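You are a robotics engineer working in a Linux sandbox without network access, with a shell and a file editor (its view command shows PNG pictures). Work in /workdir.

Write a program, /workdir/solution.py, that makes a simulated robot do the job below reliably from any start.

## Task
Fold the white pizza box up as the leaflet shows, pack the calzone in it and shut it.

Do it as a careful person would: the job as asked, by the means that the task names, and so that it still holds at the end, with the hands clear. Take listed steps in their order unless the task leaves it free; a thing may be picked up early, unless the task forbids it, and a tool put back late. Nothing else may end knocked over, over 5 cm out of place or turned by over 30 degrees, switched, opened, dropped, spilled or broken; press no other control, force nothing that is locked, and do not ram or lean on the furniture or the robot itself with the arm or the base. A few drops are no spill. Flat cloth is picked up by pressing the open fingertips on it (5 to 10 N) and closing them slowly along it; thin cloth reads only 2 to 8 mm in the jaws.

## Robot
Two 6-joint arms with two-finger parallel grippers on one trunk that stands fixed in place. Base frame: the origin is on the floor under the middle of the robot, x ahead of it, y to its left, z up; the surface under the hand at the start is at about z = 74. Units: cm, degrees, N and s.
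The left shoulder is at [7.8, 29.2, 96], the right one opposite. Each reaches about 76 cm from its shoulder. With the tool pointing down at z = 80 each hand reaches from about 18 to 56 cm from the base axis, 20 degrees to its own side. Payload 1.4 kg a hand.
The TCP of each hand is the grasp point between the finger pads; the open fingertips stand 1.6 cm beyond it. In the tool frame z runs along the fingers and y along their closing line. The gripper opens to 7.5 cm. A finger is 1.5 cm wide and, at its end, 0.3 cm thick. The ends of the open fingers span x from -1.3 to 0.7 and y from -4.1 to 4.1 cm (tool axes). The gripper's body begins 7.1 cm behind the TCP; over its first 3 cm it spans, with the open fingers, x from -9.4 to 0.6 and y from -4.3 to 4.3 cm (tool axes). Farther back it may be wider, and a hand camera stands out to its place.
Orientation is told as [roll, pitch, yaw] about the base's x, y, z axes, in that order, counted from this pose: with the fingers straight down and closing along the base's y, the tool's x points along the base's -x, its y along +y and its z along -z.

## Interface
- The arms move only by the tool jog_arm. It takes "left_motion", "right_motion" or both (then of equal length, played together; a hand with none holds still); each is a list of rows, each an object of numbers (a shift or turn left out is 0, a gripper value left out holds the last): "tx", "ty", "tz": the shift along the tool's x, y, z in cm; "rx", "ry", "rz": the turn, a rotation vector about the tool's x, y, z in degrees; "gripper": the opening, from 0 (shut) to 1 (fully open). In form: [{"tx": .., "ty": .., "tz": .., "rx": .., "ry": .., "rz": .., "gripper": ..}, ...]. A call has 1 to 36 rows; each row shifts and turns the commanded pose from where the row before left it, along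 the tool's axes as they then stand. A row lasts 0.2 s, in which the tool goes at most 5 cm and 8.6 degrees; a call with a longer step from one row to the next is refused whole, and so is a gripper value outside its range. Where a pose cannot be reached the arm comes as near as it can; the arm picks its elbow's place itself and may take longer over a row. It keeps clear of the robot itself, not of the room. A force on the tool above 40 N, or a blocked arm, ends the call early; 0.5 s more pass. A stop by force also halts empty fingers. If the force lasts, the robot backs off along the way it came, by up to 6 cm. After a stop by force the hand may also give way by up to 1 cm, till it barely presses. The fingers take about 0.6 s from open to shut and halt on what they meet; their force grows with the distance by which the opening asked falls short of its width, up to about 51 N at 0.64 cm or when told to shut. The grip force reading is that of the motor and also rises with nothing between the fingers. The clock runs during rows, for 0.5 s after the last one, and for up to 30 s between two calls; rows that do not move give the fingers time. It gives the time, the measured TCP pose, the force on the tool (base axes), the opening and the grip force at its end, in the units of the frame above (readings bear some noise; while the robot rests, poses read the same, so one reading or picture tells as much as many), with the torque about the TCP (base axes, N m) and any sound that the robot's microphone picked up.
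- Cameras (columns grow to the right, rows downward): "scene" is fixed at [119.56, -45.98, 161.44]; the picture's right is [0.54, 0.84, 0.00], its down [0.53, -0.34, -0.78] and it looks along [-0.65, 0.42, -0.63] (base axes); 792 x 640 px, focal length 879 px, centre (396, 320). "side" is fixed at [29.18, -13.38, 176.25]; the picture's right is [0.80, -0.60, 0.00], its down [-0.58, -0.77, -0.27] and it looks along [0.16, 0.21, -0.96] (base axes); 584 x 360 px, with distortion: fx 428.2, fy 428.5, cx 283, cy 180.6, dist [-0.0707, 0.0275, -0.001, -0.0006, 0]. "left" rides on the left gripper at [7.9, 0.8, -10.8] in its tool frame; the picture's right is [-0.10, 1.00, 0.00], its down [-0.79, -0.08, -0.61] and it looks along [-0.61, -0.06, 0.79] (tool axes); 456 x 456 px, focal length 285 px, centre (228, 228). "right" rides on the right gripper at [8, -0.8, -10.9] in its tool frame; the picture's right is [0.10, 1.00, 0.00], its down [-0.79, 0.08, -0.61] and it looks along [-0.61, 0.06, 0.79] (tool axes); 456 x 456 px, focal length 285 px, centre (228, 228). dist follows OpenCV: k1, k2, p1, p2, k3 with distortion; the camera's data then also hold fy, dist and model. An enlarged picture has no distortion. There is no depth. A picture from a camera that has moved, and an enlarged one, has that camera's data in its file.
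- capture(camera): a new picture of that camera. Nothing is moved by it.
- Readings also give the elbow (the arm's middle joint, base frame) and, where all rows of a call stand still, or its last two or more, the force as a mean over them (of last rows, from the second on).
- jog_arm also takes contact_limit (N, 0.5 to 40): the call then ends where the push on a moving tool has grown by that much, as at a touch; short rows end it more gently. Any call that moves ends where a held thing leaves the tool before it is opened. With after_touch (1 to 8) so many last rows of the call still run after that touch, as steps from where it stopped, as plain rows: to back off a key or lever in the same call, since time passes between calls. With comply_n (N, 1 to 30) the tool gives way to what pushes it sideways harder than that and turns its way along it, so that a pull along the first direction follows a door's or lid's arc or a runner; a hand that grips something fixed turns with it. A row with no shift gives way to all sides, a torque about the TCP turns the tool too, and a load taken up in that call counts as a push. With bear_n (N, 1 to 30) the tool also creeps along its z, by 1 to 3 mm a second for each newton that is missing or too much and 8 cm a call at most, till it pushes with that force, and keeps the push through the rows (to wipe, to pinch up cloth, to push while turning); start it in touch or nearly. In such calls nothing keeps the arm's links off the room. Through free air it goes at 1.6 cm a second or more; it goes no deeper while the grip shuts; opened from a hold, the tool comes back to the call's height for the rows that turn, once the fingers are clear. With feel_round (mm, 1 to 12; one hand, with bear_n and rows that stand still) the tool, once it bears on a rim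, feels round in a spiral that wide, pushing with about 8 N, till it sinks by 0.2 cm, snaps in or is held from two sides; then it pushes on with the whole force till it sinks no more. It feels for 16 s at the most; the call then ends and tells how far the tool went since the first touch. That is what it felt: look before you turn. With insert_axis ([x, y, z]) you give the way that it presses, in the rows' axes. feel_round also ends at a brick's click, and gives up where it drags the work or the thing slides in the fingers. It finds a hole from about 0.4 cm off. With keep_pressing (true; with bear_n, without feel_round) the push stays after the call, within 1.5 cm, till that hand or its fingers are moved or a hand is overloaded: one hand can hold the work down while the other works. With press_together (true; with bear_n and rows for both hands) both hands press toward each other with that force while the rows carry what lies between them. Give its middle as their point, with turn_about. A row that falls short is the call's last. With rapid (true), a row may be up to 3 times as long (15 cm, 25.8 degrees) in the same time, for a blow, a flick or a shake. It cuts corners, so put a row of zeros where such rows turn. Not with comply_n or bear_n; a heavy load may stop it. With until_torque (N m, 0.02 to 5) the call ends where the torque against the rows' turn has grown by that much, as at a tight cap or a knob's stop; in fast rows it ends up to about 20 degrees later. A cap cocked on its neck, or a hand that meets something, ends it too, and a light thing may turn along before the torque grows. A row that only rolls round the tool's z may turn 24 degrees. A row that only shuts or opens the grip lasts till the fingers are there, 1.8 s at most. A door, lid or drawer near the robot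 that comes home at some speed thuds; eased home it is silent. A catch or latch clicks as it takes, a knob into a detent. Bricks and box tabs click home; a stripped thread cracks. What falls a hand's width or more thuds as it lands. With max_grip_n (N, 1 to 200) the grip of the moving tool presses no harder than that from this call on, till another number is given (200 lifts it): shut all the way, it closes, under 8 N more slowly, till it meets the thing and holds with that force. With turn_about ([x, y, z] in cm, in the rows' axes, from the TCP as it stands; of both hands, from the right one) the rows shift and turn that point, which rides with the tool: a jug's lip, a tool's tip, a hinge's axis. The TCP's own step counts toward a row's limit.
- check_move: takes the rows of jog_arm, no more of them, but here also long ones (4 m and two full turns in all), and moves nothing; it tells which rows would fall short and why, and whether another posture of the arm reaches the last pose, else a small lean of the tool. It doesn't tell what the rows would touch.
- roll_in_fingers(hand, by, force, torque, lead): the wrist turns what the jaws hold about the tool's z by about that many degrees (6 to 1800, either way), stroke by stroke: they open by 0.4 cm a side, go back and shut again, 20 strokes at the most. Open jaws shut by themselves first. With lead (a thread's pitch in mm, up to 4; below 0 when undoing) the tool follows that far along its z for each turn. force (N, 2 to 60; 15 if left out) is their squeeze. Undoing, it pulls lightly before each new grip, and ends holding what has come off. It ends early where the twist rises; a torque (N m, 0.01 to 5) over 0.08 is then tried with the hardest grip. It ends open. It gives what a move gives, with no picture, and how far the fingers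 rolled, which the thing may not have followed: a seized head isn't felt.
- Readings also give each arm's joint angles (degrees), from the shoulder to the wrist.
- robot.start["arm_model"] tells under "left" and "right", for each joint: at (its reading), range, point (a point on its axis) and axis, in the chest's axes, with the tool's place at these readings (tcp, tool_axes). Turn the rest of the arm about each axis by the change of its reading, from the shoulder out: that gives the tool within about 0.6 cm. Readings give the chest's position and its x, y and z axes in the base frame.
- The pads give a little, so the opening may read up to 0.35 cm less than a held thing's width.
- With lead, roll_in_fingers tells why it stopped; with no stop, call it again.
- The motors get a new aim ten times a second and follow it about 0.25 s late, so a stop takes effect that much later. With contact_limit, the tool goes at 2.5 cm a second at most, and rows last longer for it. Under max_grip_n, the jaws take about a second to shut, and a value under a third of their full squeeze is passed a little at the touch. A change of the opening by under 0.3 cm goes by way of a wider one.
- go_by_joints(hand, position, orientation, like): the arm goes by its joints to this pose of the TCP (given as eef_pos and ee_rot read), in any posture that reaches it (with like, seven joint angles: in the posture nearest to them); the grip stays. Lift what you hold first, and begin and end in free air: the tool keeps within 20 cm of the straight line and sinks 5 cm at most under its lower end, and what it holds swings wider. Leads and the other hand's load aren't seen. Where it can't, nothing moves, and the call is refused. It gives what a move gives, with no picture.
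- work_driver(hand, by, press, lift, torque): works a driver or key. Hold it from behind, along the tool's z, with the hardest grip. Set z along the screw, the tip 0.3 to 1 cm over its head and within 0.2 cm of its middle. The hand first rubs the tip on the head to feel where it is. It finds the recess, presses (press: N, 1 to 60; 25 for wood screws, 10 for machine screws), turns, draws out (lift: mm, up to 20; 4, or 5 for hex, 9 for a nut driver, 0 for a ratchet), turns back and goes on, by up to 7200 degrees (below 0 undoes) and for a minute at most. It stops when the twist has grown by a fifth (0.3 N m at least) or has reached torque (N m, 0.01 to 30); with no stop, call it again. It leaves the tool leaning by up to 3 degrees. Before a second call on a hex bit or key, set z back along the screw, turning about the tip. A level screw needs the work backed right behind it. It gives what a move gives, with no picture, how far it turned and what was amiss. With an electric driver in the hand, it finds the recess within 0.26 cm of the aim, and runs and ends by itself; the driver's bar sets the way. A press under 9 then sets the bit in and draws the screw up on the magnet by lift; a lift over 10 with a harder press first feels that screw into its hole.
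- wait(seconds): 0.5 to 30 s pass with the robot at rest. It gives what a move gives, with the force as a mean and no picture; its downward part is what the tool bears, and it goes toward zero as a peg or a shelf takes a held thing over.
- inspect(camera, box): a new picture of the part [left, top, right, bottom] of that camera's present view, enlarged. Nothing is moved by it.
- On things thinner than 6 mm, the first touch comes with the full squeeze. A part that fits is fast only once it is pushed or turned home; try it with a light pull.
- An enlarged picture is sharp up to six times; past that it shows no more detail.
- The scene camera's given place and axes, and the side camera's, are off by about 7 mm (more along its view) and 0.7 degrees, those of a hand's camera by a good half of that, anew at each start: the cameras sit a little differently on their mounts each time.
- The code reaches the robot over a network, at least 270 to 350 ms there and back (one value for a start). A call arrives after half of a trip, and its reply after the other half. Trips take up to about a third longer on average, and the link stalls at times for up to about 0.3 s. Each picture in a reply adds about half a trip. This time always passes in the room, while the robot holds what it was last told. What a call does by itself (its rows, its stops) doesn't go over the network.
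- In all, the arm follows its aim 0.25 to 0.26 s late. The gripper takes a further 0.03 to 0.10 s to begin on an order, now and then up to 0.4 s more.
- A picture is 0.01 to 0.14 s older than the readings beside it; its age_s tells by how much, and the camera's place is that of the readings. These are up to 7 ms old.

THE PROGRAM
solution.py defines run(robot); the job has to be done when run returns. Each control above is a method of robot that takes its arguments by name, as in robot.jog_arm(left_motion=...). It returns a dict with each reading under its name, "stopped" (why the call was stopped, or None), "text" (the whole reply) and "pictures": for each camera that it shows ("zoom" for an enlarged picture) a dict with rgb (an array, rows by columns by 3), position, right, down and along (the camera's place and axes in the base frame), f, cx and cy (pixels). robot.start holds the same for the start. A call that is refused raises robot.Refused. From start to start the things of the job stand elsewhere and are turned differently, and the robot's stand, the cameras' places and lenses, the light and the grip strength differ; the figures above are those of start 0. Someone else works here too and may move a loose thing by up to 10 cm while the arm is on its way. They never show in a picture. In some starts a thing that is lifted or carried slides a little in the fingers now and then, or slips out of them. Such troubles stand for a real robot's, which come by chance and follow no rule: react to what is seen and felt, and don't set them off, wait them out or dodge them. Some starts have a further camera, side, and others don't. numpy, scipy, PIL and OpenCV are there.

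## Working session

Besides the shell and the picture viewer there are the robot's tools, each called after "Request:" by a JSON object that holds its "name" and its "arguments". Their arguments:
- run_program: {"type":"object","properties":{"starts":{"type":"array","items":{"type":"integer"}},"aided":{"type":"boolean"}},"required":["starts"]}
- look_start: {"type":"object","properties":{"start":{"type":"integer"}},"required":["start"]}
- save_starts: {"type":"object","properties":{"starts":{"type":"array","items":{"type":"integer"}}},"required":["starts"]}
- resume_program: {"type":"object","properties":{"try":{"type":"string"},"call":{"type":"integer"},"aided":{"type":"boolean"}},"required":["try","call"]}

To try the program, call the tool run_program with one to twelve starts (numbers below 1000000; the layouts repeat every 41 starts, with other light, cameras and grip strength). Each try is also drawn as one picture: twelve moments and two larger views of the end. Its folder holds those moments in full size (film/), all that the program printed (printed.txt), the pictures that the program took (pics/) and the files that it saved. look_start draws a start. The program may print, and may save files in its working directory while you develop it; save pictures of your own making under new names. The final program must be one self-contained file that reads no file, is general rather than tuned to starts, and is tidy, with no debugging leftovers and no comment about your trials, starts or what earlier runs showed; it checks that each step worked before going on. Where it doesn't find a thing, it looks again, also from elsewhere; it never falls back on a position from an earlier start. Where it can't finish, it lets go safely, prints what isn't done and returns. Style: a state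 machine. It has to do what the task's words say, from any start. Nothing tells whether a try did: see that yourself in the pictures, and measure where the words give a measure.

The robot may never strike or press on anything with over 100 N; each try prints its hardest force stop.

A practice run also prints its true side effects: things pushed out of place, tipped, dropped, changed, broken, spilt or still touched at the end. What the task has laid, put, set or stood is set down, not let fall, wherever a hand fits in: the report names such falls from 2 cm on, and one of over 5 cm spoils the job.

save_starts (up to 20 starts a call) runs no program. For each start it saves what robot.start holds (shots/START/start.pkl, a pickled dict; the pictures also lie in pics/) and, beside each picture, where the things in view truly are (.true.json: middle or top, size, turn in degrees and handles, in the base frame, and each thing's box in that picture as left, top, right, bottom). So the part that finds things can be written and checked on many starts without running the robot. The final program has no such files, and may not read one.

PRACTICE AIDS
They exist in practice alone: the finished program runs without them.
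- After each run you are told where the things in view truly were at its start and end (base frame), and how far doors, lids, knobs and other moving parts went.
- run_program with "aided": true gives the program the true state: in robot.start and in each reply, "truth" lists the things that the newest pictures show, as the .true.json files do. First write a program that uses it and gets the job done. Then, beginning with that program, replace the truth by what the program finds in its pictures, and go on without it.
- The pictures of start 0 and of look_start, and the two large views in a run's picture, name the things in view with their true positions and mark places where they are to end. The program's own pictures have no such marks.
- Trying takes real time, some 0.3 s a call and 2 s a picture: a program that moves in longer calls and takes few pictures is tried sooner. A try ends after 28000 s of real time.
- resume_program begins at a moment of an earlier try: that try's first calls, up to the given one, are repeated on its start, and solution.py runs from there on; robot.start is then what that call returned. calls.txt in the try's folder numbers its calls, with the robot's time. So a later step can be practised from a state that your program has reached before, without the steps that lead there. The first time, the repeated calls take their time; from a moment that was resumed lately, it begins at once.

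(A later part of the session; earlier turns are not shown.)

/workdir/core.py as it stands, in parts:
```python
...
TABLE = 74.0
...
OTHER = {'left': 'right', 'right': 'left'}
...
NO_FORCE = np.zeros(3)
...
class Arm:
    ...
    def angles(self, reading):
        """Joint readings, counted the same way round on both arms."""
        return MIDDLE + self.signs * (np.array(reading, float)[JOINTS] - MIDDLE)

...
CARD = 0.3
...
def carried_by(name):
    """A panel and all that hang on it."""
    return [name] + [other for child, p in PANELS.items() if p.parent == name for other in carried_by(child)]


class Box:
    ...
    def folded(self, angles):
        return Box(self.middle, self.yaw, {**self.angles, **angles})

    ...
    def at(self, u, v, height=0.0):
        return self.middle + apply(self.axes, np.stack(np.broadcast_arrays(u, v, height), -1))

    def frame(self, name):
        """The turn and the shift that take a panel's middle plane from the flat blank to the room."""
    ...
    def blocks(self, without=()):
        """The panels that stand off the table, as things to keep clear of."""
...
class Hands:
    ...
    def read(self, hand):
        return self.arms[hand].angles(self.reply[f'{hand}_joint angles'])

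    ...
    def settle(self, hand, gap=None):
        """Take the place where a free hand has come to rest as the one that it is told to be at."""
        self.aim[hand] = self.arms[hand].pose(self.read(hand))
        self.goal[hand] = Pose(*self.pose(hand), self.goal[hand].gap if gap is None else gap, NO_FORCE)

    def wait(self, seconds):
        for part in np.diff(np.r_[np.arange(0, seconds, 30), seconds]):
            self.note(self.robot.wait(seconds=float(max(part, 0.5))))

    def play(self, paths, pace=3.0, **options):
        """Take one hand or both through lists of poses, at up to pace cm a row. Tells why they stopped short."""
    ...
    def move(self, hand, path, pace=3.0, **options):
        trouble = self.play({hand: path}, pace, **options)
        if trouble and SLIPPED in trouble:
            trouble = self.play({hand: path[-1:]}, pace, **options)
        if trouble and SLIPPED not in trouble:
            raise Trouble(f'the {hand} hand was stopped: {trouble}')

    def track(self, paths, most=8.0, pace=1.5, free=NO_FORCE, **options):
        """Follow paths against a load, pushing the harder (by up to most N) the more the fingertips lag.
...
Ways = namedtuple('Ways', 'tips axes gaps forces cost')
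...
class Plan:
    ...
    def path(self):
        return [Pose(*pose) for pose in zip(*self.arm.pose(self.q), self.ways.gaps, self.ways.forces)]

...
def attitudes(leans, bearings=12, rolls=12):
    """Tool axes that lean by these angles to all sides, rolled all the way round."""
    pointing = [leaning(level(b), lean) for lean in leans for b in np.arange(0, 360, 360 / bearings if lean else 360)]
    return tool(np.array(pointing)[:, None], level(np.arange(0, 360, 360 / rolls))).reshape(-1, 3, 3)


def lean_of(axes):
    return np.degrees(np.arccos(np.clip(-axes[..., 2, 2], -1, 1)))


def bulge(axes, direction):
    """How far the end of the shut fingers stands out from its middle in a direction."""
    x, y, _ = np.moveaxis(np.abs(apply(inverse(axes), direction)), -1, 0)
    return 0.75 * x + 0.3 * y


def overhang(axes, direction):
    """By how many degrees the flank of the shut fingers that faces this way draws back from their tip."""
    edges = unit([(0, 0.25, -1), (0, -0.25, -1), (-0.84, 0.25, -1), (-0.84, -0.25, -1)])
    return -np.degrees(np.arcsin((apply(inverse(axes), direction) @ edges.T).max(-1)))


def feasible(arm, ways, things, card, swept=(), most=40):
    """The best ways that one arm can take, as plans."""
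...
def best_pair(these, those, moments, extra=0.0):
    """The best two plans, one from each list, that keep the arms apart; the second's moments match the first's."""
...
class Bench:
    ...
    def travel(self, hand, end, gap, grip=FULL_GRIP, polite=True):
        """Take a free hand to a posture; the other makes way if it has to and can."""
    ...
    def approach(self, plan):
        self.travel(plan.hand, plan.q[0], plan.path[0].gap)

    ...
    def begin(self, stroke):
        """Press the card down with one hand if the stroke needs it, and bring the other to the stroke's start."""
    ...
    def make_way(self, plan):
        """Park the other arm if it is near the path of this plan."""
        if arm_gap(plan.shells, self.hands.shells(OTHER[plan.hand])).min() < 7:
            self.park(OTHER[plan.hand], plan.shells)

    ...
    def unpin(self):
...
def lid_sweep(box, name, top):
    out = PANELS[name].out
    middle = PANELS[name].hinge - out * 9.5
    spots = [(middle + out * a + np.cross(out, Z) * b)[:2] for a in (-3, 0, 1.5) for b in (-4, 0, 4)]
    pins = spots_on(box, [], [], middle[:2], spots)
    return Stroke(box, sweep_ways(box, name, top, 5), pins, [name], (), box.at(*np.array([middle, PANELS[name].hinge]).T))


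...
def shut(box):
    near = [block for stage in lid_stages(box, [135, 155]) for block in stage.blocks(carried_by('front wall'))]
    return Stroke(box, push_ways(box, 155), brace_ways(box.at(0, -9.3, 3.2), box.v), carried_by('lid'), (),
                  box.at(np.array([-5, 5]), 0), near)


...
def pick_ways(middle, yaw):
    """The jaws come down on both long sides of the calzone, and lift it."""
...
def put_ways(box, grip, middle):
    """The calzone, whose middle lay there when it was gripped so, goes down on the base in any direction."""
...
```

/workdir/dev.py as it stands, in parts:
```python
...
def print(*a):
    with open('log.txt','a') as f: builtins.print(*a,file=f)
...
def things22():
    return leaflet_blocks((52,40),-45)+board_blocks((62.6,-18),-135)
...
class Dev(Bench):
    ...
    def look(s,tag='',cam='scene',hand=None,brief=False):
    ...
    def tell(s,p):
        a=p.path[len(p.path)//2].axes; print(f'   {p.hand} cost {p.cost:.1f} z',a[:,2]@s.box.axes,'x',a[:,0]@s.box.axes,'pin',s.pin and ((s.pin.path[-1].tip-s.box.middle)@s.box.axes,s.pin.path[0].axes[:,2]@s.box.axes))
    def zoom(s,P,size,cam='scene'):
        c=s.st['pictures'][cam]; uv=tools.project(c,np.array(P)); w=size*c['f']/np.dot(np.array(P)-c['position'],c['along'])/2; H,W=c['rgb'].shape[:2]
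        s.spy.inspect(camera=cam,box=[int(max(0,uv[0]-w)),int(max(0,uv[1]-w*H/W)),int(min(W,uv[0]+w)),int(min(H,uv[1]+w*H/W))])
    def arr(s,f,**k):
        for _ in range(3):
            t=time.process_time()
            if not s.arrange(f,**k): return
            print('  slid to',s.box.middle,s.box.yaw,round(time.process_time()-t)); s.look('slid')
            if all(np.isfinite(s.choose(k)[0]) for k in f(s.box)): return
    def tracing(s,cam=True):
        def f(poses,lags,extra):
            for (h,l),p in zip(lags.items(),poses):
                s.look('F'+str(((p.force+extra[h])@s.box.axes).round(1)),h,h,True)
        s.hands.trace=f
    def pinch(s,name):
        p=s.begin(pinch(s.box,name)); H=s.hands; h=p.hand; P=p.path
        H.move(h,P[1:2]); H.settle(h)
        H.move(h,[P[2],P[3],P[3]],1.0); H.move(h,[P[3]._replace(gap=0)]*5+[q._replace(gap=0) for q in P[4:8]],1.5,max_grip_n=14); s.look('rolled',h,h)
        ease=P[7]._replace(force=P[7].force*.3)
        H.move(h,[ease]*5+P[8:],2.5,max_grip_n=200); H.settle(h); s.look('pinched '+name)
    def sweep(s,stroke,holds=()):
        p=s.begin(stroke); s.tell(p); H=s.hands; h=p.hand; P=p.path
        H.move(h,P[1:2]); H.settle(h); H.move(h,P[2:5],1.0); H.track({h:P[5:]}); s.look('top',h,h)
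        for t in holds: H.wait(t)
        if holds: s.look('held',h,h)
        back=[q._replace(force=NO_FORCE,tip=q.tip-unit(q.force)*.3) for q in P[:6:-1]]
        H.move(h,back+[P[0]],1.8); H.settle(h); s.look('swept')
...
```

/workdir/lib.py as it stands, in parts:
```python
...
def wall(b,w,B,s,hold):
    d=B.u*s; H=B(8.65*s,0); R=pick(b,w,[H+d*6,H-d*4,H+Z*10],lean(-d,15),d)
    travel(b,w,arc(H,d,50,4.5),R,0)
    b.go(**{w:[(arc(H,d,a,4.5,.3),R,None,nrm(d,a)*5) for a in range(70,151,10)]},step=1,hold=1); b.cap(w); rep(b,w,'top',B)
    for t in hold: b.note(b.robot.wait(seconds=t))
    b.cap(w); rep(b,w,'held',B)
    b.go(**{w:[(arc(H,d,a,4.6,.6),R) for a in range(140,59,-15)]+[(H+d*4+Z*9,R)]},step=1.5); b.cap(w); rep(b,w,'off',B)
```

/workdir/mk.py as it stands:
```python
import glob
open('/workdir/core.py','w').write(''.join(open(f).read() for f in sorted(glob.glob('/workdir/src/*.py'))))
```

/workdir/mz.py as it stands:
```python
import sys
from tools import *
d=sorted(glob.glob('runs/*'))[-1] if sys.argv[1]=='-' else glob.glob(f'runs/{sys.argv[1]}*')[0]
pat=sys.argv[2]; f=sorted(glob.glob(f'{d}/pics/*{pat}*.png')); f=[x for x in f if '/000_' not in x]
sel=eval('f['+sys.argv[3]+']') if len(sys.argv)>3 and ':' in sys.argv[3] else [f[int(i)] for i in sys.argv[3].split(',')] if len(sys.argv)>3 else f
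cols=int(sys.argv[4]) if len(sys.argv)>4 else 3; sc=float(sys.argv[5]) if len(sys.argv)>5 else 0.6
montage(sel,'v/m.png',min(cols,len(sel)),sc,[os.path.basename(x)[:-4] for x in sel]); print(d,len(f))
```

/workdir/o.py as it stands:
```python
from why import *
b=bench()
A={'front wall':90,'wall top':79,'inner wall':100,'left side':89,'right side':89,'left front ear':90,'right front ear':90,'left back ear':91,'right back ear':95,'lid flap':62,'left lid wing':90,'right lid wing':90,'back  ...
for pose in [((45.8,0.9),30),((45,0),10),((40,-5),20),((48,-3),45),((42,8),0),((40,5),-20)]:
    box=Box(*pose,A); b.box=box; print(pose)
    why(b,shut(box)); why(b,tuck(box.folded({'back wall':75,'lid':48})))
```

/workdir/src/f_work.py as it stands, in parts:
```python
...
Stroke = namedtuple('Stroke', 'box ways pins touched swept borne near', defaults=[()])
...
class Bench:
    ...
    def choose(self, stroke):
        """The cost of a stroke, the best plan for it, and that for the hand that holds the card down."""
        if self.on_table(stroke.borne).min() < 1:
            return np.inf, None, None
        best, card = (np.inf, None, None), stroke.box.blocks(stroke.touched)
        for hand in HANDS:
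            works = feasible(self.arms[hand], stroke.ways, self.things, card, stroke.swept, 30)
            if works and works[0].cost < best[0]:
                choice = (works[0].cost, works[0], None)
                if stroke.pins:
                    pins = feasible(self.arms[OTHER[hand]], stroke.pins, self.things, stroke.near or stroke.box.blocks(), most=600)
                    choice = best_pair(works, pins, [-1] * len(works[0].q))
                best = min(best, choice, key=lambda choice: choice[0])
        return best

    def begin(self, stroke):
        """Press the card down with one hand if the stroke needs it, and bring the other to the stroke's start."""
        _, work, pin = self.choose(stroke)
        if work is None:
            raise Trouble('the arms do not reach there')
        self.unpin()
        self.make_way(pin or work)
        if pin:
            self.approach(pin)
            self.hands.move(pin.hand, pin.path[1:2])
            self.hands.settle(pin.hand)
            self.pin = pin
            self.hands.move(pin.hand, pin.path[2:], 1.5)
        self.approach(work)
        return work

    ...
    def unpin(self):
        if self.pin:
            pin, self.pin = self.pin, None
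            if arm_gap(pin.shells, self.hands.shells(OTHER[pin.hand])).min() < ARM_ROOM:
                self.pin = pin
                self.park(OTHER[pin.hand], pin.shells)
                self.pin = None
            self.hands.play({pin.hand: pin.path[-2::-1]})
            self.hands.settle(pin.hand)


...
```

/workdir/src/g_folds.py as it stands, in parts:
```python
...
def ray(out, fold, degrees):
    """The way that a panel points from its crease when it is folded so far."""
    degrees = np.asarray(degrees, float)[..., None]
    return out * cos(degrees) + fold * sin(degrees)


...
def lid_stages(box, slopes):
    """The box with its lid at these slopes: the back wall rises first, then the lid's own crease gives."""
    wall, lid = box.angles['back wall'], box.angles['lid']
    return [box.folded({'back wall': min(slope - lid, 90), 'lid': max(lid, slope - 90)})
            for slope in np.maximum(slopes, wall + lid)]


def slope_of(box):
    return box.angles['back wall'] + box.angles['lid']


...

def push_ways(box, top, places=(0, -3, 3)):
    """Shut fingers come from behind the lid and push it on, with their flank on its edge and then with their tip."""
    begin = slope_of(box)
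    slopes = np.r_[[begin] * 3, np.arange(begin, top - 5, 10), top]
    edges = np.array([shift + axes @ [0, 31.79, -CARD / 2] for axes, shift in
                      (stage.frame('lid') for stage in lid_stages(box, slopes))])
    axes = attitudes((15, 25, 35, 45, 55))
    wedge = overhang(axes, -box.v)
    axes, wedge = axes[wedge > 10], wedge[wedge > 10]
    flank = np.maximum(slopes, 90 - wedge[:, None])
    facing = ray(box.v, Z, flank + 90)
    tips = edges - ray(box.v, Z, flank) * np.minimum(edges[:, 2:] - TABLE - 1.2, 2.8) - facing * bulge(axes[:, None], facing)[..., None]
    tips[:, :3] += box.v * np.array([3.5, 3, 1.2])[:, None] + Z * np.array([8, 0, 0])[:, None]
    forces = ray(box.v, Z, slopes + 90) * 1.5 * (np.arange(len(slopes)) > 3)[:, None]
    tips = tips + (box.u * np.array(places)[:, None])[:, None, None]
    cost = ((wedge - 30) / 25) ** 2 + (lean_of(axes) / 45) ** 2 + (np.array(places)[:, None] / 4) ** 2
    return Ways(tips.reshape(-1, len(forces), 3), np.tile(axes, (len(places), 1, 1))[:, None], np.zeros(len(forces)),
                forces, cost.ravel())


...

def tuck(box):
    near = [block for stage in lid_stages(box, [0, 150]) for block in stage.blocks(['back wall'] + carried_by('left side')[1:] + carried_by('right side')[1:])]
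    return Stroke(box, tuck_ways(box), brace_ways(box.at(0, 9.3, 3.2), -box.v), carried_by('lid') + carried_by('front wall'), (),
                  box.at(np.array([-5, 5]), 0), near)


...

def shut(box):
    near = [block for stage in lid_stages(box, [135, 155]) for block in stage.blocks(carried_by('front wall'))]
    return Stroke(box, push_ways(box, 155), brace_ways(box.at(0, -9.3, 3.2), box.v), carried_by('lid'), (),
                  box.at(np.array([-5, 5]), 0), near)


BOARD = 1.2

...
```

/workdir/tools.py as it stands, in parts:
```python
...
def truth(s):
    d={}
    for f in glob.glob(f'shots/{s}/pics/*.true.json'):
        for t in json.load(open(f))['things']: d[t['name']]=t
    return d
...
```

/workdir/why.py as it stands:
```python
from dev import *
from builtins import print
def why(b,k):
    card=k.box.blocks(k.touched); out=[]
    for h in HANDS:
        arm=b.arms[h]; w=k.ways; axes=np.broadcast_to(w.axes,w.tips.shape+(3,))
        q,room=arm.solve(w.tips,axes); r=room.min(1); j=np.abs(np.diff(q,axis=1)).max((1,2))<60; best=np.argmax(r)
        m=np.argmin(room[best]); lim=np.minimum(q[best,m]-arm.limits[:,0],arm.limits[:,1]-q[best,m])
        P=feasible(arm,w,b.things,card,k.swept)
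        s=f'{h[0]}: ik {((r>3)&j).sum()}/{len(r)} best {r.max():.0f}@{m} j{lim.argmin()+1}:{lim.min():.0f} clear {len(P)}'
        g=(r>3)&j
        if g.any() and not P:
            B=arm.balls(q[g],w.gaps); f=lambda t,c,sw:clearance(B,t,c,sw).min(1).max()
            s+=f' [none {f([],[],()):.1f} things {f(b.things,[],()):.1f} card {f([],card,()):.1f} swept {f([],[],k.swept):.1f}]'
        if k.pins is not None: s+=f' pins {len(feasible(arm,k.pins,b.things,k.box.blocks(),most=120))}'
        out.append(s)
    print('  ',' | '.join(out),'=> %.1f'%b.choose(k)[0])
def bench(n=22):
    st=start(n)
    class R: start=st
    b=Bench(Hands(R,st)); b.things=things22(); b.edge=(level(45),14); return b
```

```bash
cd /workdir && cat >> dev.py <<'E'
    def hoist(b):
        H=b.hands; p=b.begin(hoist(b.box)); b.tell(p); h=p.hand; P=p.path
        H.move(h,P[1:2],2); H.move(h,P[2:3]*5,max_grip_n=12); b.look('gripped',h,h)
        H.move(h,[q._replace(force=Z*2) for q in P[3:-2]],1.5); b.look('up',h,h); H.wait(8)
        H.move(h,P[-4:-6:-1],1.5); H.move(h,[P[-5]._replace(gap=2.5)]*4+[P[-5]._replace(gap=2.5,tip=P[-5].tip+Z*8)],max_grip_n=200); H.settle(h); b.look('hoisted'); b.unpin()
    def pack(b):
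        H=b.hands; mid=np.array([62.6,-18,0]); things=b.things[:2]; h='right'; arm=b.arms[h]
        for p in feasible(arm,pick_ways(mid,-144),things,b.box.blocks()):
            puts=feasible(arm,put_ways(b.box,p.path[2],mid),things,b.box.blocks())
            if puts: break
        b.tell(p); b.make_way(p); b.make_way(puts[0]); b.things=things; b.approach(p); P=p.path
        H.move(h,P[1:2]); H.settle(h); H.track({h:P[2:3]},4)
        H.move(h,[H.goal[h]._replace(gap=0)]*9,max_grip_n=5)
        H.move(h,[P[3]._replace(gap=0)],1.5,max_grip_n=5)
        Q=puts[0].path; b.travel(h,puts[0].q[0],0,5); H.move(h,[q._replace(gap=0) for q in Q[1:3]],1.5,max_grip_n=5)
        H.move(h,[Q[3]]*4+Q[4:],2); H.settle(h); b.look('PACKED'); b.things=things22()[:3]
    def push(b):
        H=b.hands; p=b.begin(shut(b.box)); b.tell(p); h=p.hand; P=p.path
        H.move(h,P[1:2]); H.settle(h); H.move(h,P[2:4],1.0); H.track({h:P[4:]},3); b.look('top',h,h); H.wait(10)
        H.move(h,[q._replace(force=NO_FORCE) for q in P[-2:-7:-1]],1.5); g=H.goal[h]; H.move(h,[g._replace(tip=g.tip+b.box.v*3+Z*2)]); H.settle(h); b.look('pushed'); b.unpin()
    def tuck(b):
        H=b.hands; p=b.begin(tuck(b.box)); b.tell(p); h=p.hand; P=p.path; b.look('at start')
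        H.move(h,P[1:2]); H.settle(h); b.tracing(); H.track({h:P[2:-6]},3); b.zoom(b.box.at(0,-5,6),35)
        for q in P[-6:]: H.move(h,[q]*2,1.5); b.look('',h,h,True)
        H.settle(h); b.unpin(); H.wait(20); b.look('end'); b.zoom(b.box.at(0,-5,6),35)
E
cat > solution.py <<'E'
import sys; sys.path.insert(0,'/workdir')
from dev import *
def run(robot):
    b=Dev(robot,base=488); H=b.hands
    try:
        for name,top,hold in (('lid flap',110,3),('right lid wing',150,10),('left lid wing',150,10)):
            for k in range(4):
                if b.box.angles[name]>20: break
                if k==0: b.arr(lambda box:[pinch(box,name),lid_sweep(box.folded({name:28}),name,top)])
                b.pinch(name)
            b.arr(lambda box:[lid_sweep(box,name,top)])
            b.sweep(lid_sweep(b.box,name,top),(hold,))
        b.unpin(); b.look('WINGS')
        b.arr(lambda box:[hoist(box),shut(box.folded({'back wall':15}))]); b.hoist(); b.pack()
        b.arr(lambda box:[shut(box)]); b.push(); b.zoom(b.box.at(0,0,8),50)
        b.arr(lambda box:[tuck(box)]); b.tuck()
    except Trouble as e: print('TROUBLE',e)
E
```

```text
(no output)
```

Request:
{"name": "resume_program", "arguments": {"try": "058_start22", "call": 488, "aided": true}}

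```text
start 22: the program ran to its end; ended at 1411 s after 159 calls; force stops 0; side effects: takeout box lid is still touched; picture: runs/068_start22/film.png
truly, at the start (base frame, cm): white pizza box middle [38.5, 2.6, 74.1], turned 48.0 degrees; calzone middle [62.6, -18.0, 76.7], turned -144.0 degrees; white pizza box inside top [38.4, 2.7, 74.3], turned 48.0 degrees; white pizza box back wall middle [29.8, 10.5, 74.1], turned to -0.0 degrees (shut 90.0, open 0.0); white pizza box right back ear middle [37.4, 18.9, 74.1], turned to 0.0 degrees (shut 90.0, open 0.0); white pizza box lid middle [21.4, 18.1, 74.1], turned to 0.0 degrees (shut 90.0, open 0.0); white pizza box right lid wing middle [28.1, 26.0, 74.1], turned to 0.0 degrees (shut 90.0, open 0.0); white pizza box left back ear middle [22.2, 2.1, 74.1], turned to 0.0 degrees (shut 90.0, open 0.0); white pizza box right side middle [46.1, 11.0, 74.1], turned to 0.0 degrees (shut 90.0, open 0.0); white pizza box left lid wing middle [14.2, 10.7, 74.1], turned to 0.0 degrees (shut 90.0, open 0.0); white pizza box left side middle [30.9, -5.8, 74.1], turned to 0.0 degrees (shut 90.0, open 0.0); white pizza box left front ear middle [39.6, -13.7, 74.1], turned to -0.0 degrees (shut 90.0, open 0.0); white pizza box lid flap middle [13.4, 25.4, 74.1], turned to 0.0 degrees (shut 90.0, open 0.0); white pizza box front wall middle [47.3, -5.4, 74.1], turned to -0.0 degrees (shut 90.0, open 0.0); white pizza box right front ear middle [54.8, 3.1, 74.1], turned to -0.0 degrees (shut 90.0, open 0.0); white pizza box wall top middle [49.5, -7.4, 74.1], turned to -0.0 degrees (shut 90.0, open 0.0)
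truly, at the end (base frame, cm): white pizza box middle [49.5, 5.8, 74.1], turned 39.0 degrees; calzone middle [50.5, 6.2, 75.8], turned -141.0 degrees; white pizza box inside top [49.4, 5.9, 74.3], turned 39.0 degrees; white pizza box lid flap middle [44.8, 11.5, 96.4], turned to 62.9 degrees (shut 90.0, open 0.0); white pizza box wall top middle [55.1, -1.0, 79.5], turned to 78.8 degrees (shut 90.0, open 0.0); white pizza box front wall middle [55.3, -1.3, 76.8], turned to 89.6 degrees (shut 90.0, open 0.0); white pizza box inner wall middle [54.9, -0.8, 77.0], turned to 100.3 degrees (shut 90.0, open 0.0); white pizza box lid middle [42.7, 14.1, 87.2], turned to 41.0 degrees (shut 90.0, open 0.0); white pizza box left front ear middle [50.7, -4.7, 76.9], turned to 89.6 degrees (shut 90.0, open 0.0); white pizza box right lid wing middle [50.5, 17.8, 87.2], turned to 86.4 degrees (shut 90.0, open 0.0); white pizza box left lid wing middle [37.8, 7.4, 87.2], turned to 92.7 degrees (shut 90.0, open 0.0); serving board middle [62.6, -17.9, 74.6], turned 126.0 degrees; white pizza box left side middle [42.8, 0.3, 76.8], turned to 88.8 degrees (shut 90.0, open 0.0); white pizza box right side middle [56.3, 11.3, 76.8], turned to 89.0 degrees (shut 90.0, open 0.0); white pizza box back wall middle [42.8, 14.0, 76.4], turned to 57.4 degrees (shut 90.0, open 0.0); white pizza box right back ear middle [48.6, 16.1, 76.9], turned to 94.9 degrees (shut 90.0, open 0.0)
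truly, parts that move: white pizza box back wall turns from 90 (shut) to 0 (open) degrees: -0 at the start, -0.6 to 90.5 on the way, 57.4 at the end; white pizza box right back ear turns from 90 (shut) to 0 (open) degrees: 0 at the start, 0 to 95.3 on the way, 94.9 at the end; white pizza box lid turns from 90 (shut) to 0 (open) degrees: 0 at the start, -3.4 to 64.9 on the way, 41 at the end; white pizza box right lid wing turns from 90 (shut) to 0 (open) degrees: 0 at the start, 0 to 145 on the way, 86.4 at the end; white pizza box left back ear turns from 90 (shut) to 0 (open) degrees: 0 at the start, 0 to 91.4 on the way, 91 at the end; white pizza box right side turns from 90 (shut) to 0 (open) degrees: 0 at the start, 0 to 89 on the way, 89 at the end; white pizza box left lid wing turns from 90 (shut) to 0 (open) degrees: 0 at the start, 0 to 155 on the way, 92.7 at the end; white pizza box left side turns from 90 (shut) to 0 (open) degrees: 0 at the start, 0 to 89 on the way, 88.8 at the end
```

```bash
cd /workdir && ./lg | sed 's/fw=90 wt=7[89] iw=10[01]//; s/[lr]s=89//g; s/[lr]fe=90//g; s/lbe=91//'; python3 mz.py - zoom : 3 0.6
```

```text
/workdir/runs/068_start22
#489 t1014   box(36.7,4.8,40.4,0)  rlw=33
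  slid to [39.7  1.8 74. ] 24.364536573097354 4
#495 t1033 slid  box(39.6,1.9,24.8,0)  rlw=33
#500 t1050 rolled l tip(3.1 33.2 1.7) goal(2.9 32.9 2.9) F(-2 6 13) g4.0 box(39.9,1.2,24.6,0)  lf=48    rlw=28
#502 t1055 pinched lid flap  box(39.9,1.0,24.8,0)  lf=24    rlw=25
   left cost 0.4 z [-0.11 -0.24 -0.97] x [-0.8  -0.56  0.23] pin (array([-0.  , 19.29,  0.52]), array([ 0.14,  0.31, -0.94]))
#517 t1078 top l tip(0.1 31.5 3.4) goal(0.1 31.3 3.5) F(-1 3 -1) g0.0 box(39.9,1.0,24.9,0)  lf=110    rlw=25
#519 t1083 held l tip(0.1 31.5 3.4) goal(0.1 31.3 3.5) F(-0 3 -1) g0.0 box(39.9,1.0,24.9,0)  lf=110    rlw=25
#521 t1086 swept  box(39.9,1.0,24.8,0)  lf=63    rlw=25
   left cost 0.9 z [-0.26 -0.02 -0.97] x [-0.09  1.    0.  ] pin (array([-4.3 , 20.5 ,  0.56]), array([ 0.32,  0.12, -0.94]))
#546 t1125 top l tip(5.5 21.3 2.1) goal(5.4 21.5 2.0) F(5 -2 2) g0.0 box(39.9,1.0,24.8,0)  lf=63    rlw=144
#548 t1136 held l tip(5.5 21.3 2.1) goal(5.4 21.5 2.0) F(3 -1 2) g0.0 box(39.9,1.0,24.8,0)  lf=63    rlw=145
#550 t1140 swept  box(39.9,1.0,24.8,0)  lf=63    rlw=86
  slid to [51.9  7.  74. ] 56.753379924411774 13
#557 t1172 slid  box(51.8,6.5,56.4,0)  lf=63     rlw=86
#563 t1199 rolled l tip(-7.7 21.4 0.3) goal(-8.8 21.5 3.0) F(0 -3 7) g0.0 box(51.9,6.5,56.1,0)  lf=63  llw=22    rlw=86
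#565 t1204 pinched left lid wing  box(52.1,6.8,55.3,0)  lf=62  llw=22    rlw=86
   right cost 1.0 z [ 0.47  0.33 -0.82] x [-0.08  0.94  0.33] pin (array([ 4.3, 24.5,  0.3]), array([ 0.,  0., -1.]))
#584 t1232 top r tip(-5.5 21.4 1.9) goal(-5.2 21.5 2.3) F(-6 1 3) g0.0 box(52.1,6.8,55.3,0)  lf=62  llw=155    rlw=86
#586 t1244 held r tip(-5.5 21.4 1.9) goal(-5.2 21.5 2.3) F(-5 0 3) g0.0 box(52.1,6.8,55.3,0)  lf=62  llw=155    rlw=86
#588 t1248 swept  box(52.1,6.8,55.3,0)  lf=62  llw=93    rlw=86
#590 t1251 WINGS  box(52.1,6.8,55.3,0)  lf=62  llw=93    rlw=86
  slid to [49.1  6.8 74. ] 39.26514046021373 27
#596 t1297 slid  box(49.1,6.2,39.4,0)  lf=62  llw=93    rlw=86
   left cost 0.1 z [ 0.   -0.04 -1.  ] x [-0.04  1.   -0.04] pin (array([-4.  , -1.  ,  0.56]), array([ 0.34,  0.03, -0.94]))
#603 t1313 gripped l tip(8.2 24.0 1.9) goal(8.3 24.0 2.1) F(-0 -1 -0) g0.27 box(49.1,6.2,39.4,0)  lf=62  llw=93    rlw=89
#605 t1317 up l tip(7.4 16.9 12.8) goal(7.7 15.7 13.8) F(-2 4 -6) g0.27 box(49.4,6.2,38.0,5)  bw=51 l=-3 lf=62  llw=93    rlw=82 
#609 t1331 hoisted  box(49.3,6.2,38.8,0)  bw=14 l=-3 lf=62  llw=93    rlw=86 
   right cost 0.8 z [ 0.5  -0.02 -0.87] x [-0.86  0.04 -0.5 ] pin None
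#620 t1358 PACKED  box(49.3,6.2,38.8,0)  bw=14 l=-3 lf=62  llw=93    rlw=86 
   left cost 0.8 z [-0.09 -0.57 -0.82] x [-0.88 -0.34  0.33] pin (array([  0.  , -10.18,   3.2 ]), array([ 0.66,  0.26, -0.71]))
#641 t1392 top l tip(0.1 -3.5 11.8) goal(0.1 -3.5 11.9) F(1 3 1) g0.0 box(49.5,5.8,39.2,0)  bw=90 l=65 lf=63  llw=93    rlw=87 
#645 t1408 pushed  box(49.5,5.8,39.2,0)  bw=57 l=41 lf=63  llw=93    rlw=86 
TROUBLE there is no place for the box where the arms reach it
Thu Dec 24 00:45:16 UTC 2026
runs/068_start22 1
```

```bash
cd /workdir && python3 - <<'E'
s=open('src/g_folds.py').read()
a=s.index("def push_ways("); b=s.index("def hoist(")
s=s[:a]+'''# The slope of the lid, the bend of its flap, and how far the tucking fingertip keeps off it, toward the front and up.
TUCK = np.array([(152, 0, 4.5, -6), (152, 0, 3.5, 2), (152, 0, 0.9, 1), (152, 0, 0, 0), (153, 82, 0, 0), (154, 98, 0, 0),
                 (156, 112, 0, 0), (161, 112, 0, 0), (165, 110, 0, 0), (169, 106, 0, 0), (171, 100, 2.5, 1.5),
                 (176, 95, 4, 3), (180, 90, 5, 5), (180, 90, 5, 7)])


def push_ways(box, places=(0, -3, 3)):
    """Shut fingers come from behind the lid and push it shut, with their flank on its edge and then with their tip."""
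    begin = slope_of(box)
    slopes = np.r_[[begin] * 3, np.arange(begin, TUCK[0, 0] - 4, 10), TUCK[0, 0], TUCK[:, 0]]
    edges = np.array([shift + axes @ [0, 31.79, -CARD / 2] for axes, shift in
                      (stage.frame('lid') for stage in lid_stages(box, slopes))])
    axes = attitudes((15, 25, 35, 45, 55))
    wedge = overhang(axes, -box.v)
    axes, wedge = axes[wedge > 10], wedge[wedge > 10]
    flank = np.maximum(slopes, 90 - wedge[:, None])
    facing = ray(box.v, Z, flank + 90)
    tips = edges - ray(box.v, Z, flank) * np.minimum(edges[:, 2:] - TABLE - 1.2, 3.5) - facing * bulge(axes[:, None], facing)[..., None]
    tips[:, :3] += box.v * np.array([3.5, 3, 1.2])[:, None] + Z * np.array([8, 0, 0])[:, None]
    tips[:, -1] += Z * 7
    forces = ray(box.v, Z, slopes + 90) * np.r_[0, 0, 0, 0, [1.2] * (len(slopes) - 6), 6, 0][:, None]
    tips = tips + (box.u * np.array(places)[:, None])[:, None, None]
    cost = ((wedge - 30) / 25) ** 2 + (lean_of(axes) / 45) ** 2 + (np.array(places)[:, None] / 4) ** 2
    return Ways(tips.reshape(-1, len(forces), 3), np.tile(axes, (len(places), 1, 1))[:, None], np.zeros(len(forces)),
                forces, cost.ravel())


def tuck_ways(box):
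    """Shut fingertips back the front wall while the lid comes over, and then bend its flap in behind that wall."""
    slopes, flaps, ahead, above = TUCK.T
    flaps = np.maximum(flaps, box.angles['lid flap'])
    spots = np.array([shift + axes @ [0, 34.3, -CARD / 2] for axes, shift in
                      (stage.folded({'lid flap': angle}).frame('lid flap') for stage, angle in zip(lid_stages(box, slopes), flaps))])
    spots = np.concatenate([box.at(0, np.array([-13.5, -12.3, -9.9, -9.4]), np.array([10.5, 3.2, 3.2, 3.2])),
                            spots - box.v * ahead[:, None] + Z * above[:, None]])
    facing = np.concatenate([[box.v] * 4, ray(box.v, Z, slopes + flaps + 90)])
    axes = attitudes((15, 25, 35, 45, 55))
    wedge = overhang(axes, box.v)
    axes, wedge = axes[wedge > 8], wedge[wedge > 8]
    forces = facing * np.r_[0, 0, 0, 0, 1.5 * (ahead == 0) * (flaps > 80)][:, None]
    return Ways(spots - facing * bulge(axes[:, None], facing)[..., None], axes[:, None], np.zeros(len(spots)), forces,
                ((wedge - 22) / 25) ** 2 + (lean_of(axes) / 45) ** 2)


'''+s[b:]
a=s.index("def tuck(box)") if "def tuck(box)" in s else None
assert a is None
a=s.index("def shut("); b=s.index("BOARD = 1.2")
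s=s[:a]+'''def shut(box):
    return Stroke(box, push_ways(box), tuck_ways(box), carried_by('lid'), (), box.at(np.array([-5, 5]), 0),
                  box.blocks(carried_by('front wall')))


'''+s[b:]
open('src/g_folds.py','w').write(s)
s=open('src/f_work.py').read()
s=s.replace("choice = best_pair(works, pins, [-1] * len(works[0].q))","""moments = np.arange(len(stroke.pins.gaps) - len(stroke.ways.gaps), len(stroke.pins.gaps))
                    choice = best_pair(works, pins, np.maximum(moments, 3))""")
s=s.replace("pin.path[2:], 1.5)","pin.path[2:4], 1.5)").replace("pin.path[-2::-1]","pin.path[2::-1]")
open('src/f_work.py','w').write(s)
s=open('dev.py').read()
s=s[:s.index("    def push(b):")]+'''    def shut(b):
        H=b.hands; p=b.begin(shut(b.box)); b.tell(p); h=p.hand; P=p.path; o=OTHER[h]; Q=b.pin.path[4:]; n=len(Q)
        H.move(h,P[1:2]); H.settle(h); H.move(h,P[2:4],1.0); H.track({h:P[4:-n]},3); b.look('top',h,h)
        for k,(a,c) in enumerate(zip(P[-n:],Q)):
            if 2<=k<10: H.track({h:[a],o:[c]},3)
            else: H.play({h:[a]*2,o:[c]*2},1.5)
            b.look(f'k{k} at {b.spy.truth["box"]["centre"]}',o,o,True)
            if k in(6,9): b.zoom(b.box.at(0,-5,6),35)
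        b.pin=None; H.wait(20); b.look('end'); b.zoom(b.box.at(0,-5,6),35)
'''
open('dev.py','w').write(s)
E
python3 mk.py; sed -i 's/; why(b,tuck.*//' o.py; python3 o.py; cat > solution.py <<'E'
import sys; sys.path.insert(0,'/workdir')
from dev import *
def run(robot):
    b=Dev(robot,base=620); H=b.hands; b.things=things22()[:3]
    try:
        b.arr(lambda box:[shut(box)]); b.shut()
    except Trouble as e: print('TROUBLE',e)
E
```

```text
((45.8, 0.9), 30)
   l: ik 61/318 best 33@31 j6:52 clear 15 pins 0 | r: ik 0/318 best -54@0 j3:12 clear 0 pins 18 => 1.7
((45, 0), 10)
   l: ik 85/306 best 36@31 j6:48 clear 8 pins 0 | r: ik 0/306 best -197@0 j4:-9 clear 0 pins 40 => 2.3
((40, -5), 20)
   l: ik 72/306 best 30@3 j3:30 clear 24 pins 0 | r: ik 0/306 best -68@0 j4:12 clear 0 pins 46 => 1.6
((48, -3), 45)
   l: ik 28/330 best 16@2 j3:16 clear 6 pins 0 | r: ik 3/330 best 7@0 j4:24 clear 0 [none -5.7 things -5.7 card -5.7 swept -5.7] pins 0 => inf
((42, 8), 0)
   l: ik 66/318 best 39@0 j5:39 clear 0 [none 7.4 things -3.5 card 3.6 swept 7.4] pins 1 | r: ik 0/318 best -342@0 j4:-13 clear 0 pins 45 => inf
((40, 5), -20)
   l: ik 29/306 best 23@0 j5:33 clear 0 [none 7.4 things -7.5 card 3.6 swept 7.4] pins 11 | r: ik 0/306 best -411@0 j4:-9 clear 0 pins 49 => inf
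```

Request:
{"name": "resume_program", "arguments": {"try": "068_start22", "call": 620, "aided": true}}

```text
start 22: the program ran to its end; ended at 1453 s after 64 calls; force stops 0; side effects: takeout box flap is still touched; picture: runs/069_start22/film.png
truly, at the start (base frame, cm): white pizza box middle [38.5, 2.6, 74.1], turned 48.0 degrees; calzone middle [62.6, -18.0, 76.7], turned -144.0 degrees; white pizza box inside top [38.4, 2.7, 74.3], turned 48.0 degrees; white pizza box back wall middle [29.8, 10.5, 74.1], turned to -0.0 degrees (shut 90.0, open 0.0); white pizza box right back ear middle [37.4, 18.9, 74.1], turned to 0.0 degrees (shut 90.0, open 0.0); white pizza box lid middle [21.4, 18.1, 74.1], turned to 0.0 degrees (shut 90.0, open 0.0); white pizza box right lid wing middle [28.1, 26.0, 74.1], turned to 0.0 degrees (shut 90.0, open 0.0); white pizza box left back ear middle [22.2, 2.1, 74.1], turned to 0.0 degrees (shut 90.0, open 0.0); white pizza box right side middle [46.1, 11.0, 74.1], turned to 0.0 degrees (shut 90.0, open 0.0); white pizza box left lid wing middle [14.2, 10.7, 74.1], turned to 0.0 degrees (shut 90.0, open 0.0); white pizza box left side middle [30.9, -5.8, 74.1], turned to 0.0 degrees (shut 90.0, open 0.0); white pizza box left front ear middle [39.6, -13.7, 74.1], turned to -0.0 degrees (shut 90.0, open 0.0); white pizza box lid flap middle [13.4, 25.4, 74.1], turned to 0.0 degrees (shut 90.0, open 0.0); white pizza box front wall middle [47.3, -5.4, 74.1], turned to -0.0 degrees (shut 90.0, open 0.0); white pizza box right front ear middle [54.8, 3.1, 74.1], turned to -0.0 degrees (shut 90.0, open 0.0); white pizza box wall top middle [49.5, -7.4, 74.1], turned to -0.0 degrees (shut 90.0,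 open 0.0)
truly, at the end (base frame, cm): white pizza box middle [47.9, 7.3, 74.1], turned 38.0 degrees; calzone middle [49.0, 7.6, 75.8], turned -142.0 degrees; white pizza box inside top [47.8, 7.5, 74.3], turned 38.0 degrees; white pizza box lid flap middle [53.0, 0.8, 85.3], turned to 49.0 degrees (shut 90.0, open 0.0); white pizza box wall top middle [53.4, 0.3, 79.5], turned to 78.7 degrees (shut 90.0, open 0.0); white pizza box lid middle [46.9, 8.6, 82.9], turned to 71.4 degrees (shut 90.0, open 0.0); white pizza box front wall middle [53.6, 0.1, 76.8], turned to 89.6 degrees (shut 90.0, open 0.0); white pizza box inner wall middle [53.1, 0.6, 77.0], turned to 100.4 degrees (shut 90.0, open 0.0); white pizza box left front ear middle [48.8, -3.2, 76.9], turned to 89.6 degrees (shut 90.0, open 0.0); white pizza box right lid wing middle [54.2, 12.8, 81.1], turned to 87.4 degrees (shut 90.0, open 0.0); white pizza box left lid wing middle [41.2, 2.7, 81.1], turned to 92.2 degrees (shut 90.0, open 0.0); white pizza box right side middle [54.8, 12.7, 76.8], turned to 89.1 degrees (shut 90.0, open 0.0); white pizza box left side middle [41.1, 2.0, 76.8], turned to 89.0 degrees (shut 90.0, open 0.0); serving board middle [62.6, -17.9, 74.6], turned 126.0 degrees; white pizza box back wall middle [42.2, 14.7, 76.8], turned to 85.2 degrees (shut 90.0, open 0.0); white pizza box right back ear middle [47.1, 17.9, 76.8], turned to 89.3 degrees (shut 90.0, open 0.0)
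truly, parts that move: white pizza box back wall turns from 90 (shut) to 0 (open) degrees: -0 at the start, -0.6 to 90.5 on the way, 85.2 at the end; white pizza box right back ear turns from 90 (shut) to 0 (open) degrees: 0 at the start, 0 to 95.3 on the way, 89.3 at the end; white pizza box lid turns from 90 (shut) to 0 (open) degrees: 0 at the start, -3.4 to 87.1 on the way, 71.4 at the end; white pizza box right lid wing turns from 90 (shut) to 0 (open) degrees: 0 at the start, 0 to 145 on the way, 87.4 at the end; white pizza box left back ear turns from 90 (shut) to 0 (open) degrees: 0 at the start, 0 to 91.4 on the way, 89.4 at the end; white pizza box right side turns from 90 (shut) to 0 (open) degrees: 0 at the start, 0 to 89.1 on the way, 89.1 at the end; white pizza box left lid wing turns from 90 (shut) to 0 (open) degrees: 0 at the start, 0 to 155 on the way, 92.2 at the end; white pizza box left side turns from 90 (shut) to 0 (open) degrees: 0 at the start, 0 to 89 on the way, 89 at the end
```

```bash
cd /workdir && ./lg | sed 's/fw=90 wt=7[89] iw=10[01]//; s/[lr]s=89//g; s/[lr]fe=90//g; s/lbe=91//'; python3 mz.py - zoom : 3 0.6
```

```text
/workdir/runs/069_start22
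#621 t1358   box(49.3,6.2,38.8,0)  bw=14 l=-3 lf=62  llw=93   rlw=86
   left cost 0.9 z [-0.09 -0.57 -0.82] x [-0.88 -0.34  0.33] pin (array([  0.  , -14.11,   9.95]), array([ 0.66,  0.26, -0.71]))
#642 t1392 top l tip(0.0 -2.5 12.2) goal(0.0 -2.4 12.2) F(-4 6 1) g0.0 box(49.6,5.8,39.0,0)  bw=90 l=61 lf=63  llw=93   rlw=87
#644 k0 at [49.6, 5.8, 74.1] tip [ -0.1 -12.3   5.8] lag [ 0.1 -0.3  0.9]  
#646 k1 at [49.6, 5.8, 74.1] tip [ -0.1 -11.6  13.8] lag [ 0.1 -0.   0.9]  
#649 k2 at [49.6, 5.8, 74.1] tip [ 0.  -8.9 13.5] lag [-0.  -0.1  0.3]  
#651 k3 at [49.6, 5.8, 74.1] tip [ 0.  -8.1 12.5] lag [-0.  -0.   0.2]  
#653 k4 at [49.6, 5.8, 74.1] tip [ 0.1 -7.8 11.8] lag [-0.2 -0.1 -0.1] bw=89 l=65 lf=66 
#656 k5 at [49.5, 5.8, 74.1] tip [ 0.3 -7.1 11.1] lag [-0.2 -0.4 -0.1] bw=86 l=73 rbe=92 
#659 k6 at [49.1, 6.3, 74.1] tip [ 0.3 -7.5 10.2] lag [-0.2 -0.4 -0.2] l=76 lf=64 lbe=90 rbe=90 
#664 k7 at [48.5, 7.0, 74.1] tip [ 0.3 -9.   8.5] lag [-0.  -0.1  0.1] l=78 
#668 k8 at [48.5, 7.0, 74.1] tip [ 0.1 -9.3  7.2] lag [ 0.1 -0.2  0.2] l=81 
#672 k9 at [48.5, 7.1, 74.1] tip [ 0.2 -9.5  6.2] lag [-0.  -0.2  0. ] l=84 lf=63 
#675 k10 at [48.5, 7.1, 74.1] tip [  0.4 -12.3   7. ] lag [-0.2 -0.3  0.1]  
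#677 k11 at [48.5, 7.1, 74.1] tip [  0.4 -14.    7.1] lag [-0.1 -0.2  0.1] bw=89 l=86 lf=51 
#679 k12 at [48.5, 7.1, 74.1] tip [  0.4 -15.    7.7] lag [-0.2 -0.3  0.3] bw=90 l=87 lf=29 rbe=91 
#681 k13 at [47.9, 7.3, 74.1] tip [  0.7 -15.6   9. ] lag [-0.  -0.2  0.9] bw=85 l=72 lf=49 rbe=90 
#683 t1451 end  box(47.9,7.3,37.9,0)  bw=85 l=71 lf=49  llw=92  lbe=89  rlw=87 rbe=89
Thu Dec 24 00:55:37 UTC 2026
runs/069_start22 3
```

```bash
cd /workdir && python3 - <<'E'
s=open('src/g_folds.py').read()
a=s.index("# The slope of the lid, the bend"); b=s.index("def push_ways(")
s=s[:a]+'''# The slope of the lid; v and height of the tucking fingertip; how far up its flank the flap's edge lies; its push.
TUCK = np.array([(154, -11.4, 6.9, 2, 0), (154, -10.0, 6.9, 3, 1), (154, -8.5, 6.9, 2, 2), (155, -7.3, 6.9, 1.5, 2),
                 (159, -7.2, 6.8, 0.6, 2), (163, -7.1, 6.7, 0, 2), (166, -7.3, 6.6, 0, 2), (170, -7.6, 6.6, 0, 1.5),
                 (172, -10.5, 7.2, 0, 0), (176, -12, 8, 0, 0), (180, -13, 10, 0, 0), (180, -13, 12, 0, 0)])


'''+s[b:]
a=s.index("def tuck_ways("); b=s.index("def hoist(")
s=s[:a]+'''def tuck_ways(box):
    """Shut fingertips back the front wall while the lid comes over; then their flank bends its flap in behind that wall."""
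    _, vs, heights, laps, pushes = np.r_[[(0, -13.5, 10.5, 0, 0), (0, -12.3, 3.2, 0, 0), (0, -9.9, 3.2, 0, 0),
                                          (0, -9.4, 3.2, 0, 0)], TUCK].T
    axes = attitudes((15, 25, 35, 45, 55))
    wedge = overhang(axes, box.v)
    axes, wedge = axes[(wedge > 8) & (wedge < 32)], wedge[(wedge > 8) & (wedge < 32)]
    ahead = laps * np.tan(np.radians(wedge))[:, None] - bulge(axes, box.v)[:, None]
    return Ways(box.at(0, vs + ahead, heights), axes[:, None], np.zeros(len(vs)), box.v * pushes[:, None],
                ((wedge - 20) / 12) ** 2 + (lean_of(axes) / 45) ** 2)


'''+s[b:]
open('src/g_folds.py','w').write(s)
s=open('dev.py').read()
s=s.replace("if 2<=k<10:","if 0<=k<8:").replace("if k in(6,9)","if k in(3,7)")
open('dev.py','w').write(s)
E
python3 mk.py; python3 o.py
```

```text
((45.8, 0.9), 30)
   l: ik 61/318 best 33@29 j6:52 clear 15 pins 0 | r: ik 0/318 best -54@0 j3:12 clear 0 pins 19 => 2.3
((45, 0), 10)
   l: ik 85/306 best 36@29 j6:48 clear 8 pins 0 | r: ik 0/306 best -197@0 j4:-9 clear 0 pins 36 => 2.0
((40, -5), 20)
   l: ik 72/306 best 30@3 j3:30 clear 24 pins 0 | r: ik 0/306 best -68@0 j4:12 clear 0 pins 40 => 1.8
((48, -3), 45)
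   l: ik 28/330 best 16@2 j3:16 clear 6 pins 0 | r: ik 3/330 best 7@0 j4:24 clear 0 [none -5.7 things -5.7 card -5.7 swept -5.7] pins 0 => inf
((42, 8), 0)
   l: ik 66/318 best 39@0 j5:39 clear 0 [none 7.4 things -3.5 card 3.6 swept 7.4] pins 2 | r: ik 0/318 best -342@0 j4:-13 clear 0 pins 39 => inf
((40, 5), -20)
   l: ik 29/306 best 23@0 j5:33 clear 0 [none 7.4 things -7.5 card 3.6 swept 7.4] pins 11 | r: ik 0/306 best -411@0 j4:-9 clear 0 pins 45 => inf
```

Request:
{"name": "resume_program", "arguments": {"try": "068_start22", "call": 620, "aided": true}}

```text
start 22: the program ran to its end; ended at 1455 s after 66 calls; force stops 0; side effects: none; picture: runs/070_start22/film.png
truly, at the start (base frame, cm): white pizza box middle [38.5, 2.6, 74.1], turned 48.0 degrees; calzone middle [62.6, -18.0, 76.7], turned -144.0 degrees; white pizza box inside top [38.4, 2.7, 74.3], turned 48.0 degrees; white pizza box back wall middle [29.8, 10.5, 74.1], turned to -0.0 degrees (shut 90.0, open 0.0); white pizza box right back ear middle [37.4, 18.9, 74.1], turned to 0.0 degrees (shut 90.0, open 0.0); white pizza box lid middle [21.4, 18.1, 74.1], turned to 0.0 degrees (shut 90.0, open 0.0); white pizza box right lid wing middle [28.1, 26.0, 74.1], turned to 0.0 degrees (shut 90.0, open 0.0); white pizza box left back ear middle [22.2, 2.1, 74.1], turned to 0.0 degrees (shut 90.0, open 0.0); white pizza box right side middle [46.1, 11.0, 74.1], turned to 0.0 degrees (shut 90.0, open 0.0); white pizza box left lid wing middle [14.2, 10.7, 74.1], turned to 0.0 degrees (shut 90.0, open 0.0); white pizza box left side middle [30.9, -5.8, 74.1], turned to 0.0 degrees (shut 90.0, open 0.0); white pizza box left front ear middle [39.6, -13.7, 74.1], turned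 to -0.0 degrees (shut 90.0, open 0.0); white pizza box lid flap middle [13.4, 25.4, 74.1], turned to 0.0 degrees (shut 90.0, open 0.0); white pizza box front wall middle [47.3, -5.4, 74.1], turned to -0.0 degrees (shut 90.0, open 0.0); white pizza box right front ear middle [54.8, 3.1, 74.1], turned to -0.0 degrees (shut 90.0, open 0.0); white pizza box wall top middle [49.5, -7.4, 74.1], turned to -0.0 degrees (shut 90.0, open 0.0)
truly, at the end (base frame, cm): white pizza box middle [49.5, 6.4, 74.1], turned 32.0 degrees; calzone middle [50.6, 6.6, 75.8], turned -147.0 degrees; white pizza box inside top [49.4, 6.6, 74.3], turned 32.0 degrees; white pizza box wall top middle [54.2, -1.0, 79.5], turned to 78.8 degrees (shut 90.0, open 0.0); white pizza box lid middle [49.1, 7.0, 79.1], turned to 94.4 degrees (shut 90.0, open 0.0); white pizza box front wall middle [54.4, -1.3, 76.8], turned to 89.6 degrees (shut 90.0, open 0.0); white pizza box inner wall middle [54.0, -0.7, 77.0], turned to 100.3 degrees (shut 90.0, open 0.0); white pizza box lid flap middle [53.8, -0.3, 76.6], turned to 85.4 degrees (shut 90.0, open 0.0); white pizza box left front ear middle [49.4, -4.1, 76.8], turned to 89.6 degrees (shut 90.0, open 0.0); white pizza box right lid wing middle [56.2, 11.2, 77.0], turned to 88.1 degrees (shut 90.0, open 0.0); white pizza box right side middle [56.8, 11.1, 76.8], turned to 89.7 degrees (shut 90.0, open 0.0); white pizza box left lid wing middle [42.4, 2.5, 77.0], turned to 92.3 degrees (shut 90.0, open 0.0); white pizza box left side middle [42.1, 1.8, 76.8], turned to 89.7 degrees (shut 90.0, open 0.0); white pizza box back wall middle [44.5, 14.3, 76.8], turned to 87.8 degrees (shut 90.0, open 0.0); white pizza box right back ear middle [49.6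, 17.0, 76.8], turned to 89.7 degrees (shut 90.0, open 0.0); serving board middle [62.6, -17.9, 74.6], turned 126.0 degrees
truly, parts that move: white pizza box back wall turns from 90 (shut) to 0 (open) degrees: -0 at the start, -0 to 90.5 on the way, 87.8 at the end; white pizza box right back ear turns from 90 (shut) to 0 (open) degrees: 0 at the start, 0 to 94.9 on the way, 89.7 at the end; white pizza box lid turns from 90 (shut) to 0 (open) degrees: 0 at the start, -3.1 to 94.4 on the way, 94.4 at the end; white pizza box right lid wing turns from 90 (shut) to 0 (open) degrees: 0 at the start, 0 to 88.1 on the way, 88.1 at the end; white pizza box left back ear turns from 90 (shut) to 0 (open) degrees: 0 at the start, 0 to 91 on the way, 89.8 at the end; white pizza box right side turns from 90 (shut) to 0 (open) degrees: 0 at the start, 0 to 89.7 on the way, 89.7 at the end; white pizza box left lid wing turns from 90 (shut) to 0 (open) degrees: 0 at the start, 0 to 92.7 on the way, 92.3 at the end; white pizza box left side turns from 90 (shut) to 0 (open) degrees: 0 at the start, 0 to 89.7 on the way, 89.7 at the end
```

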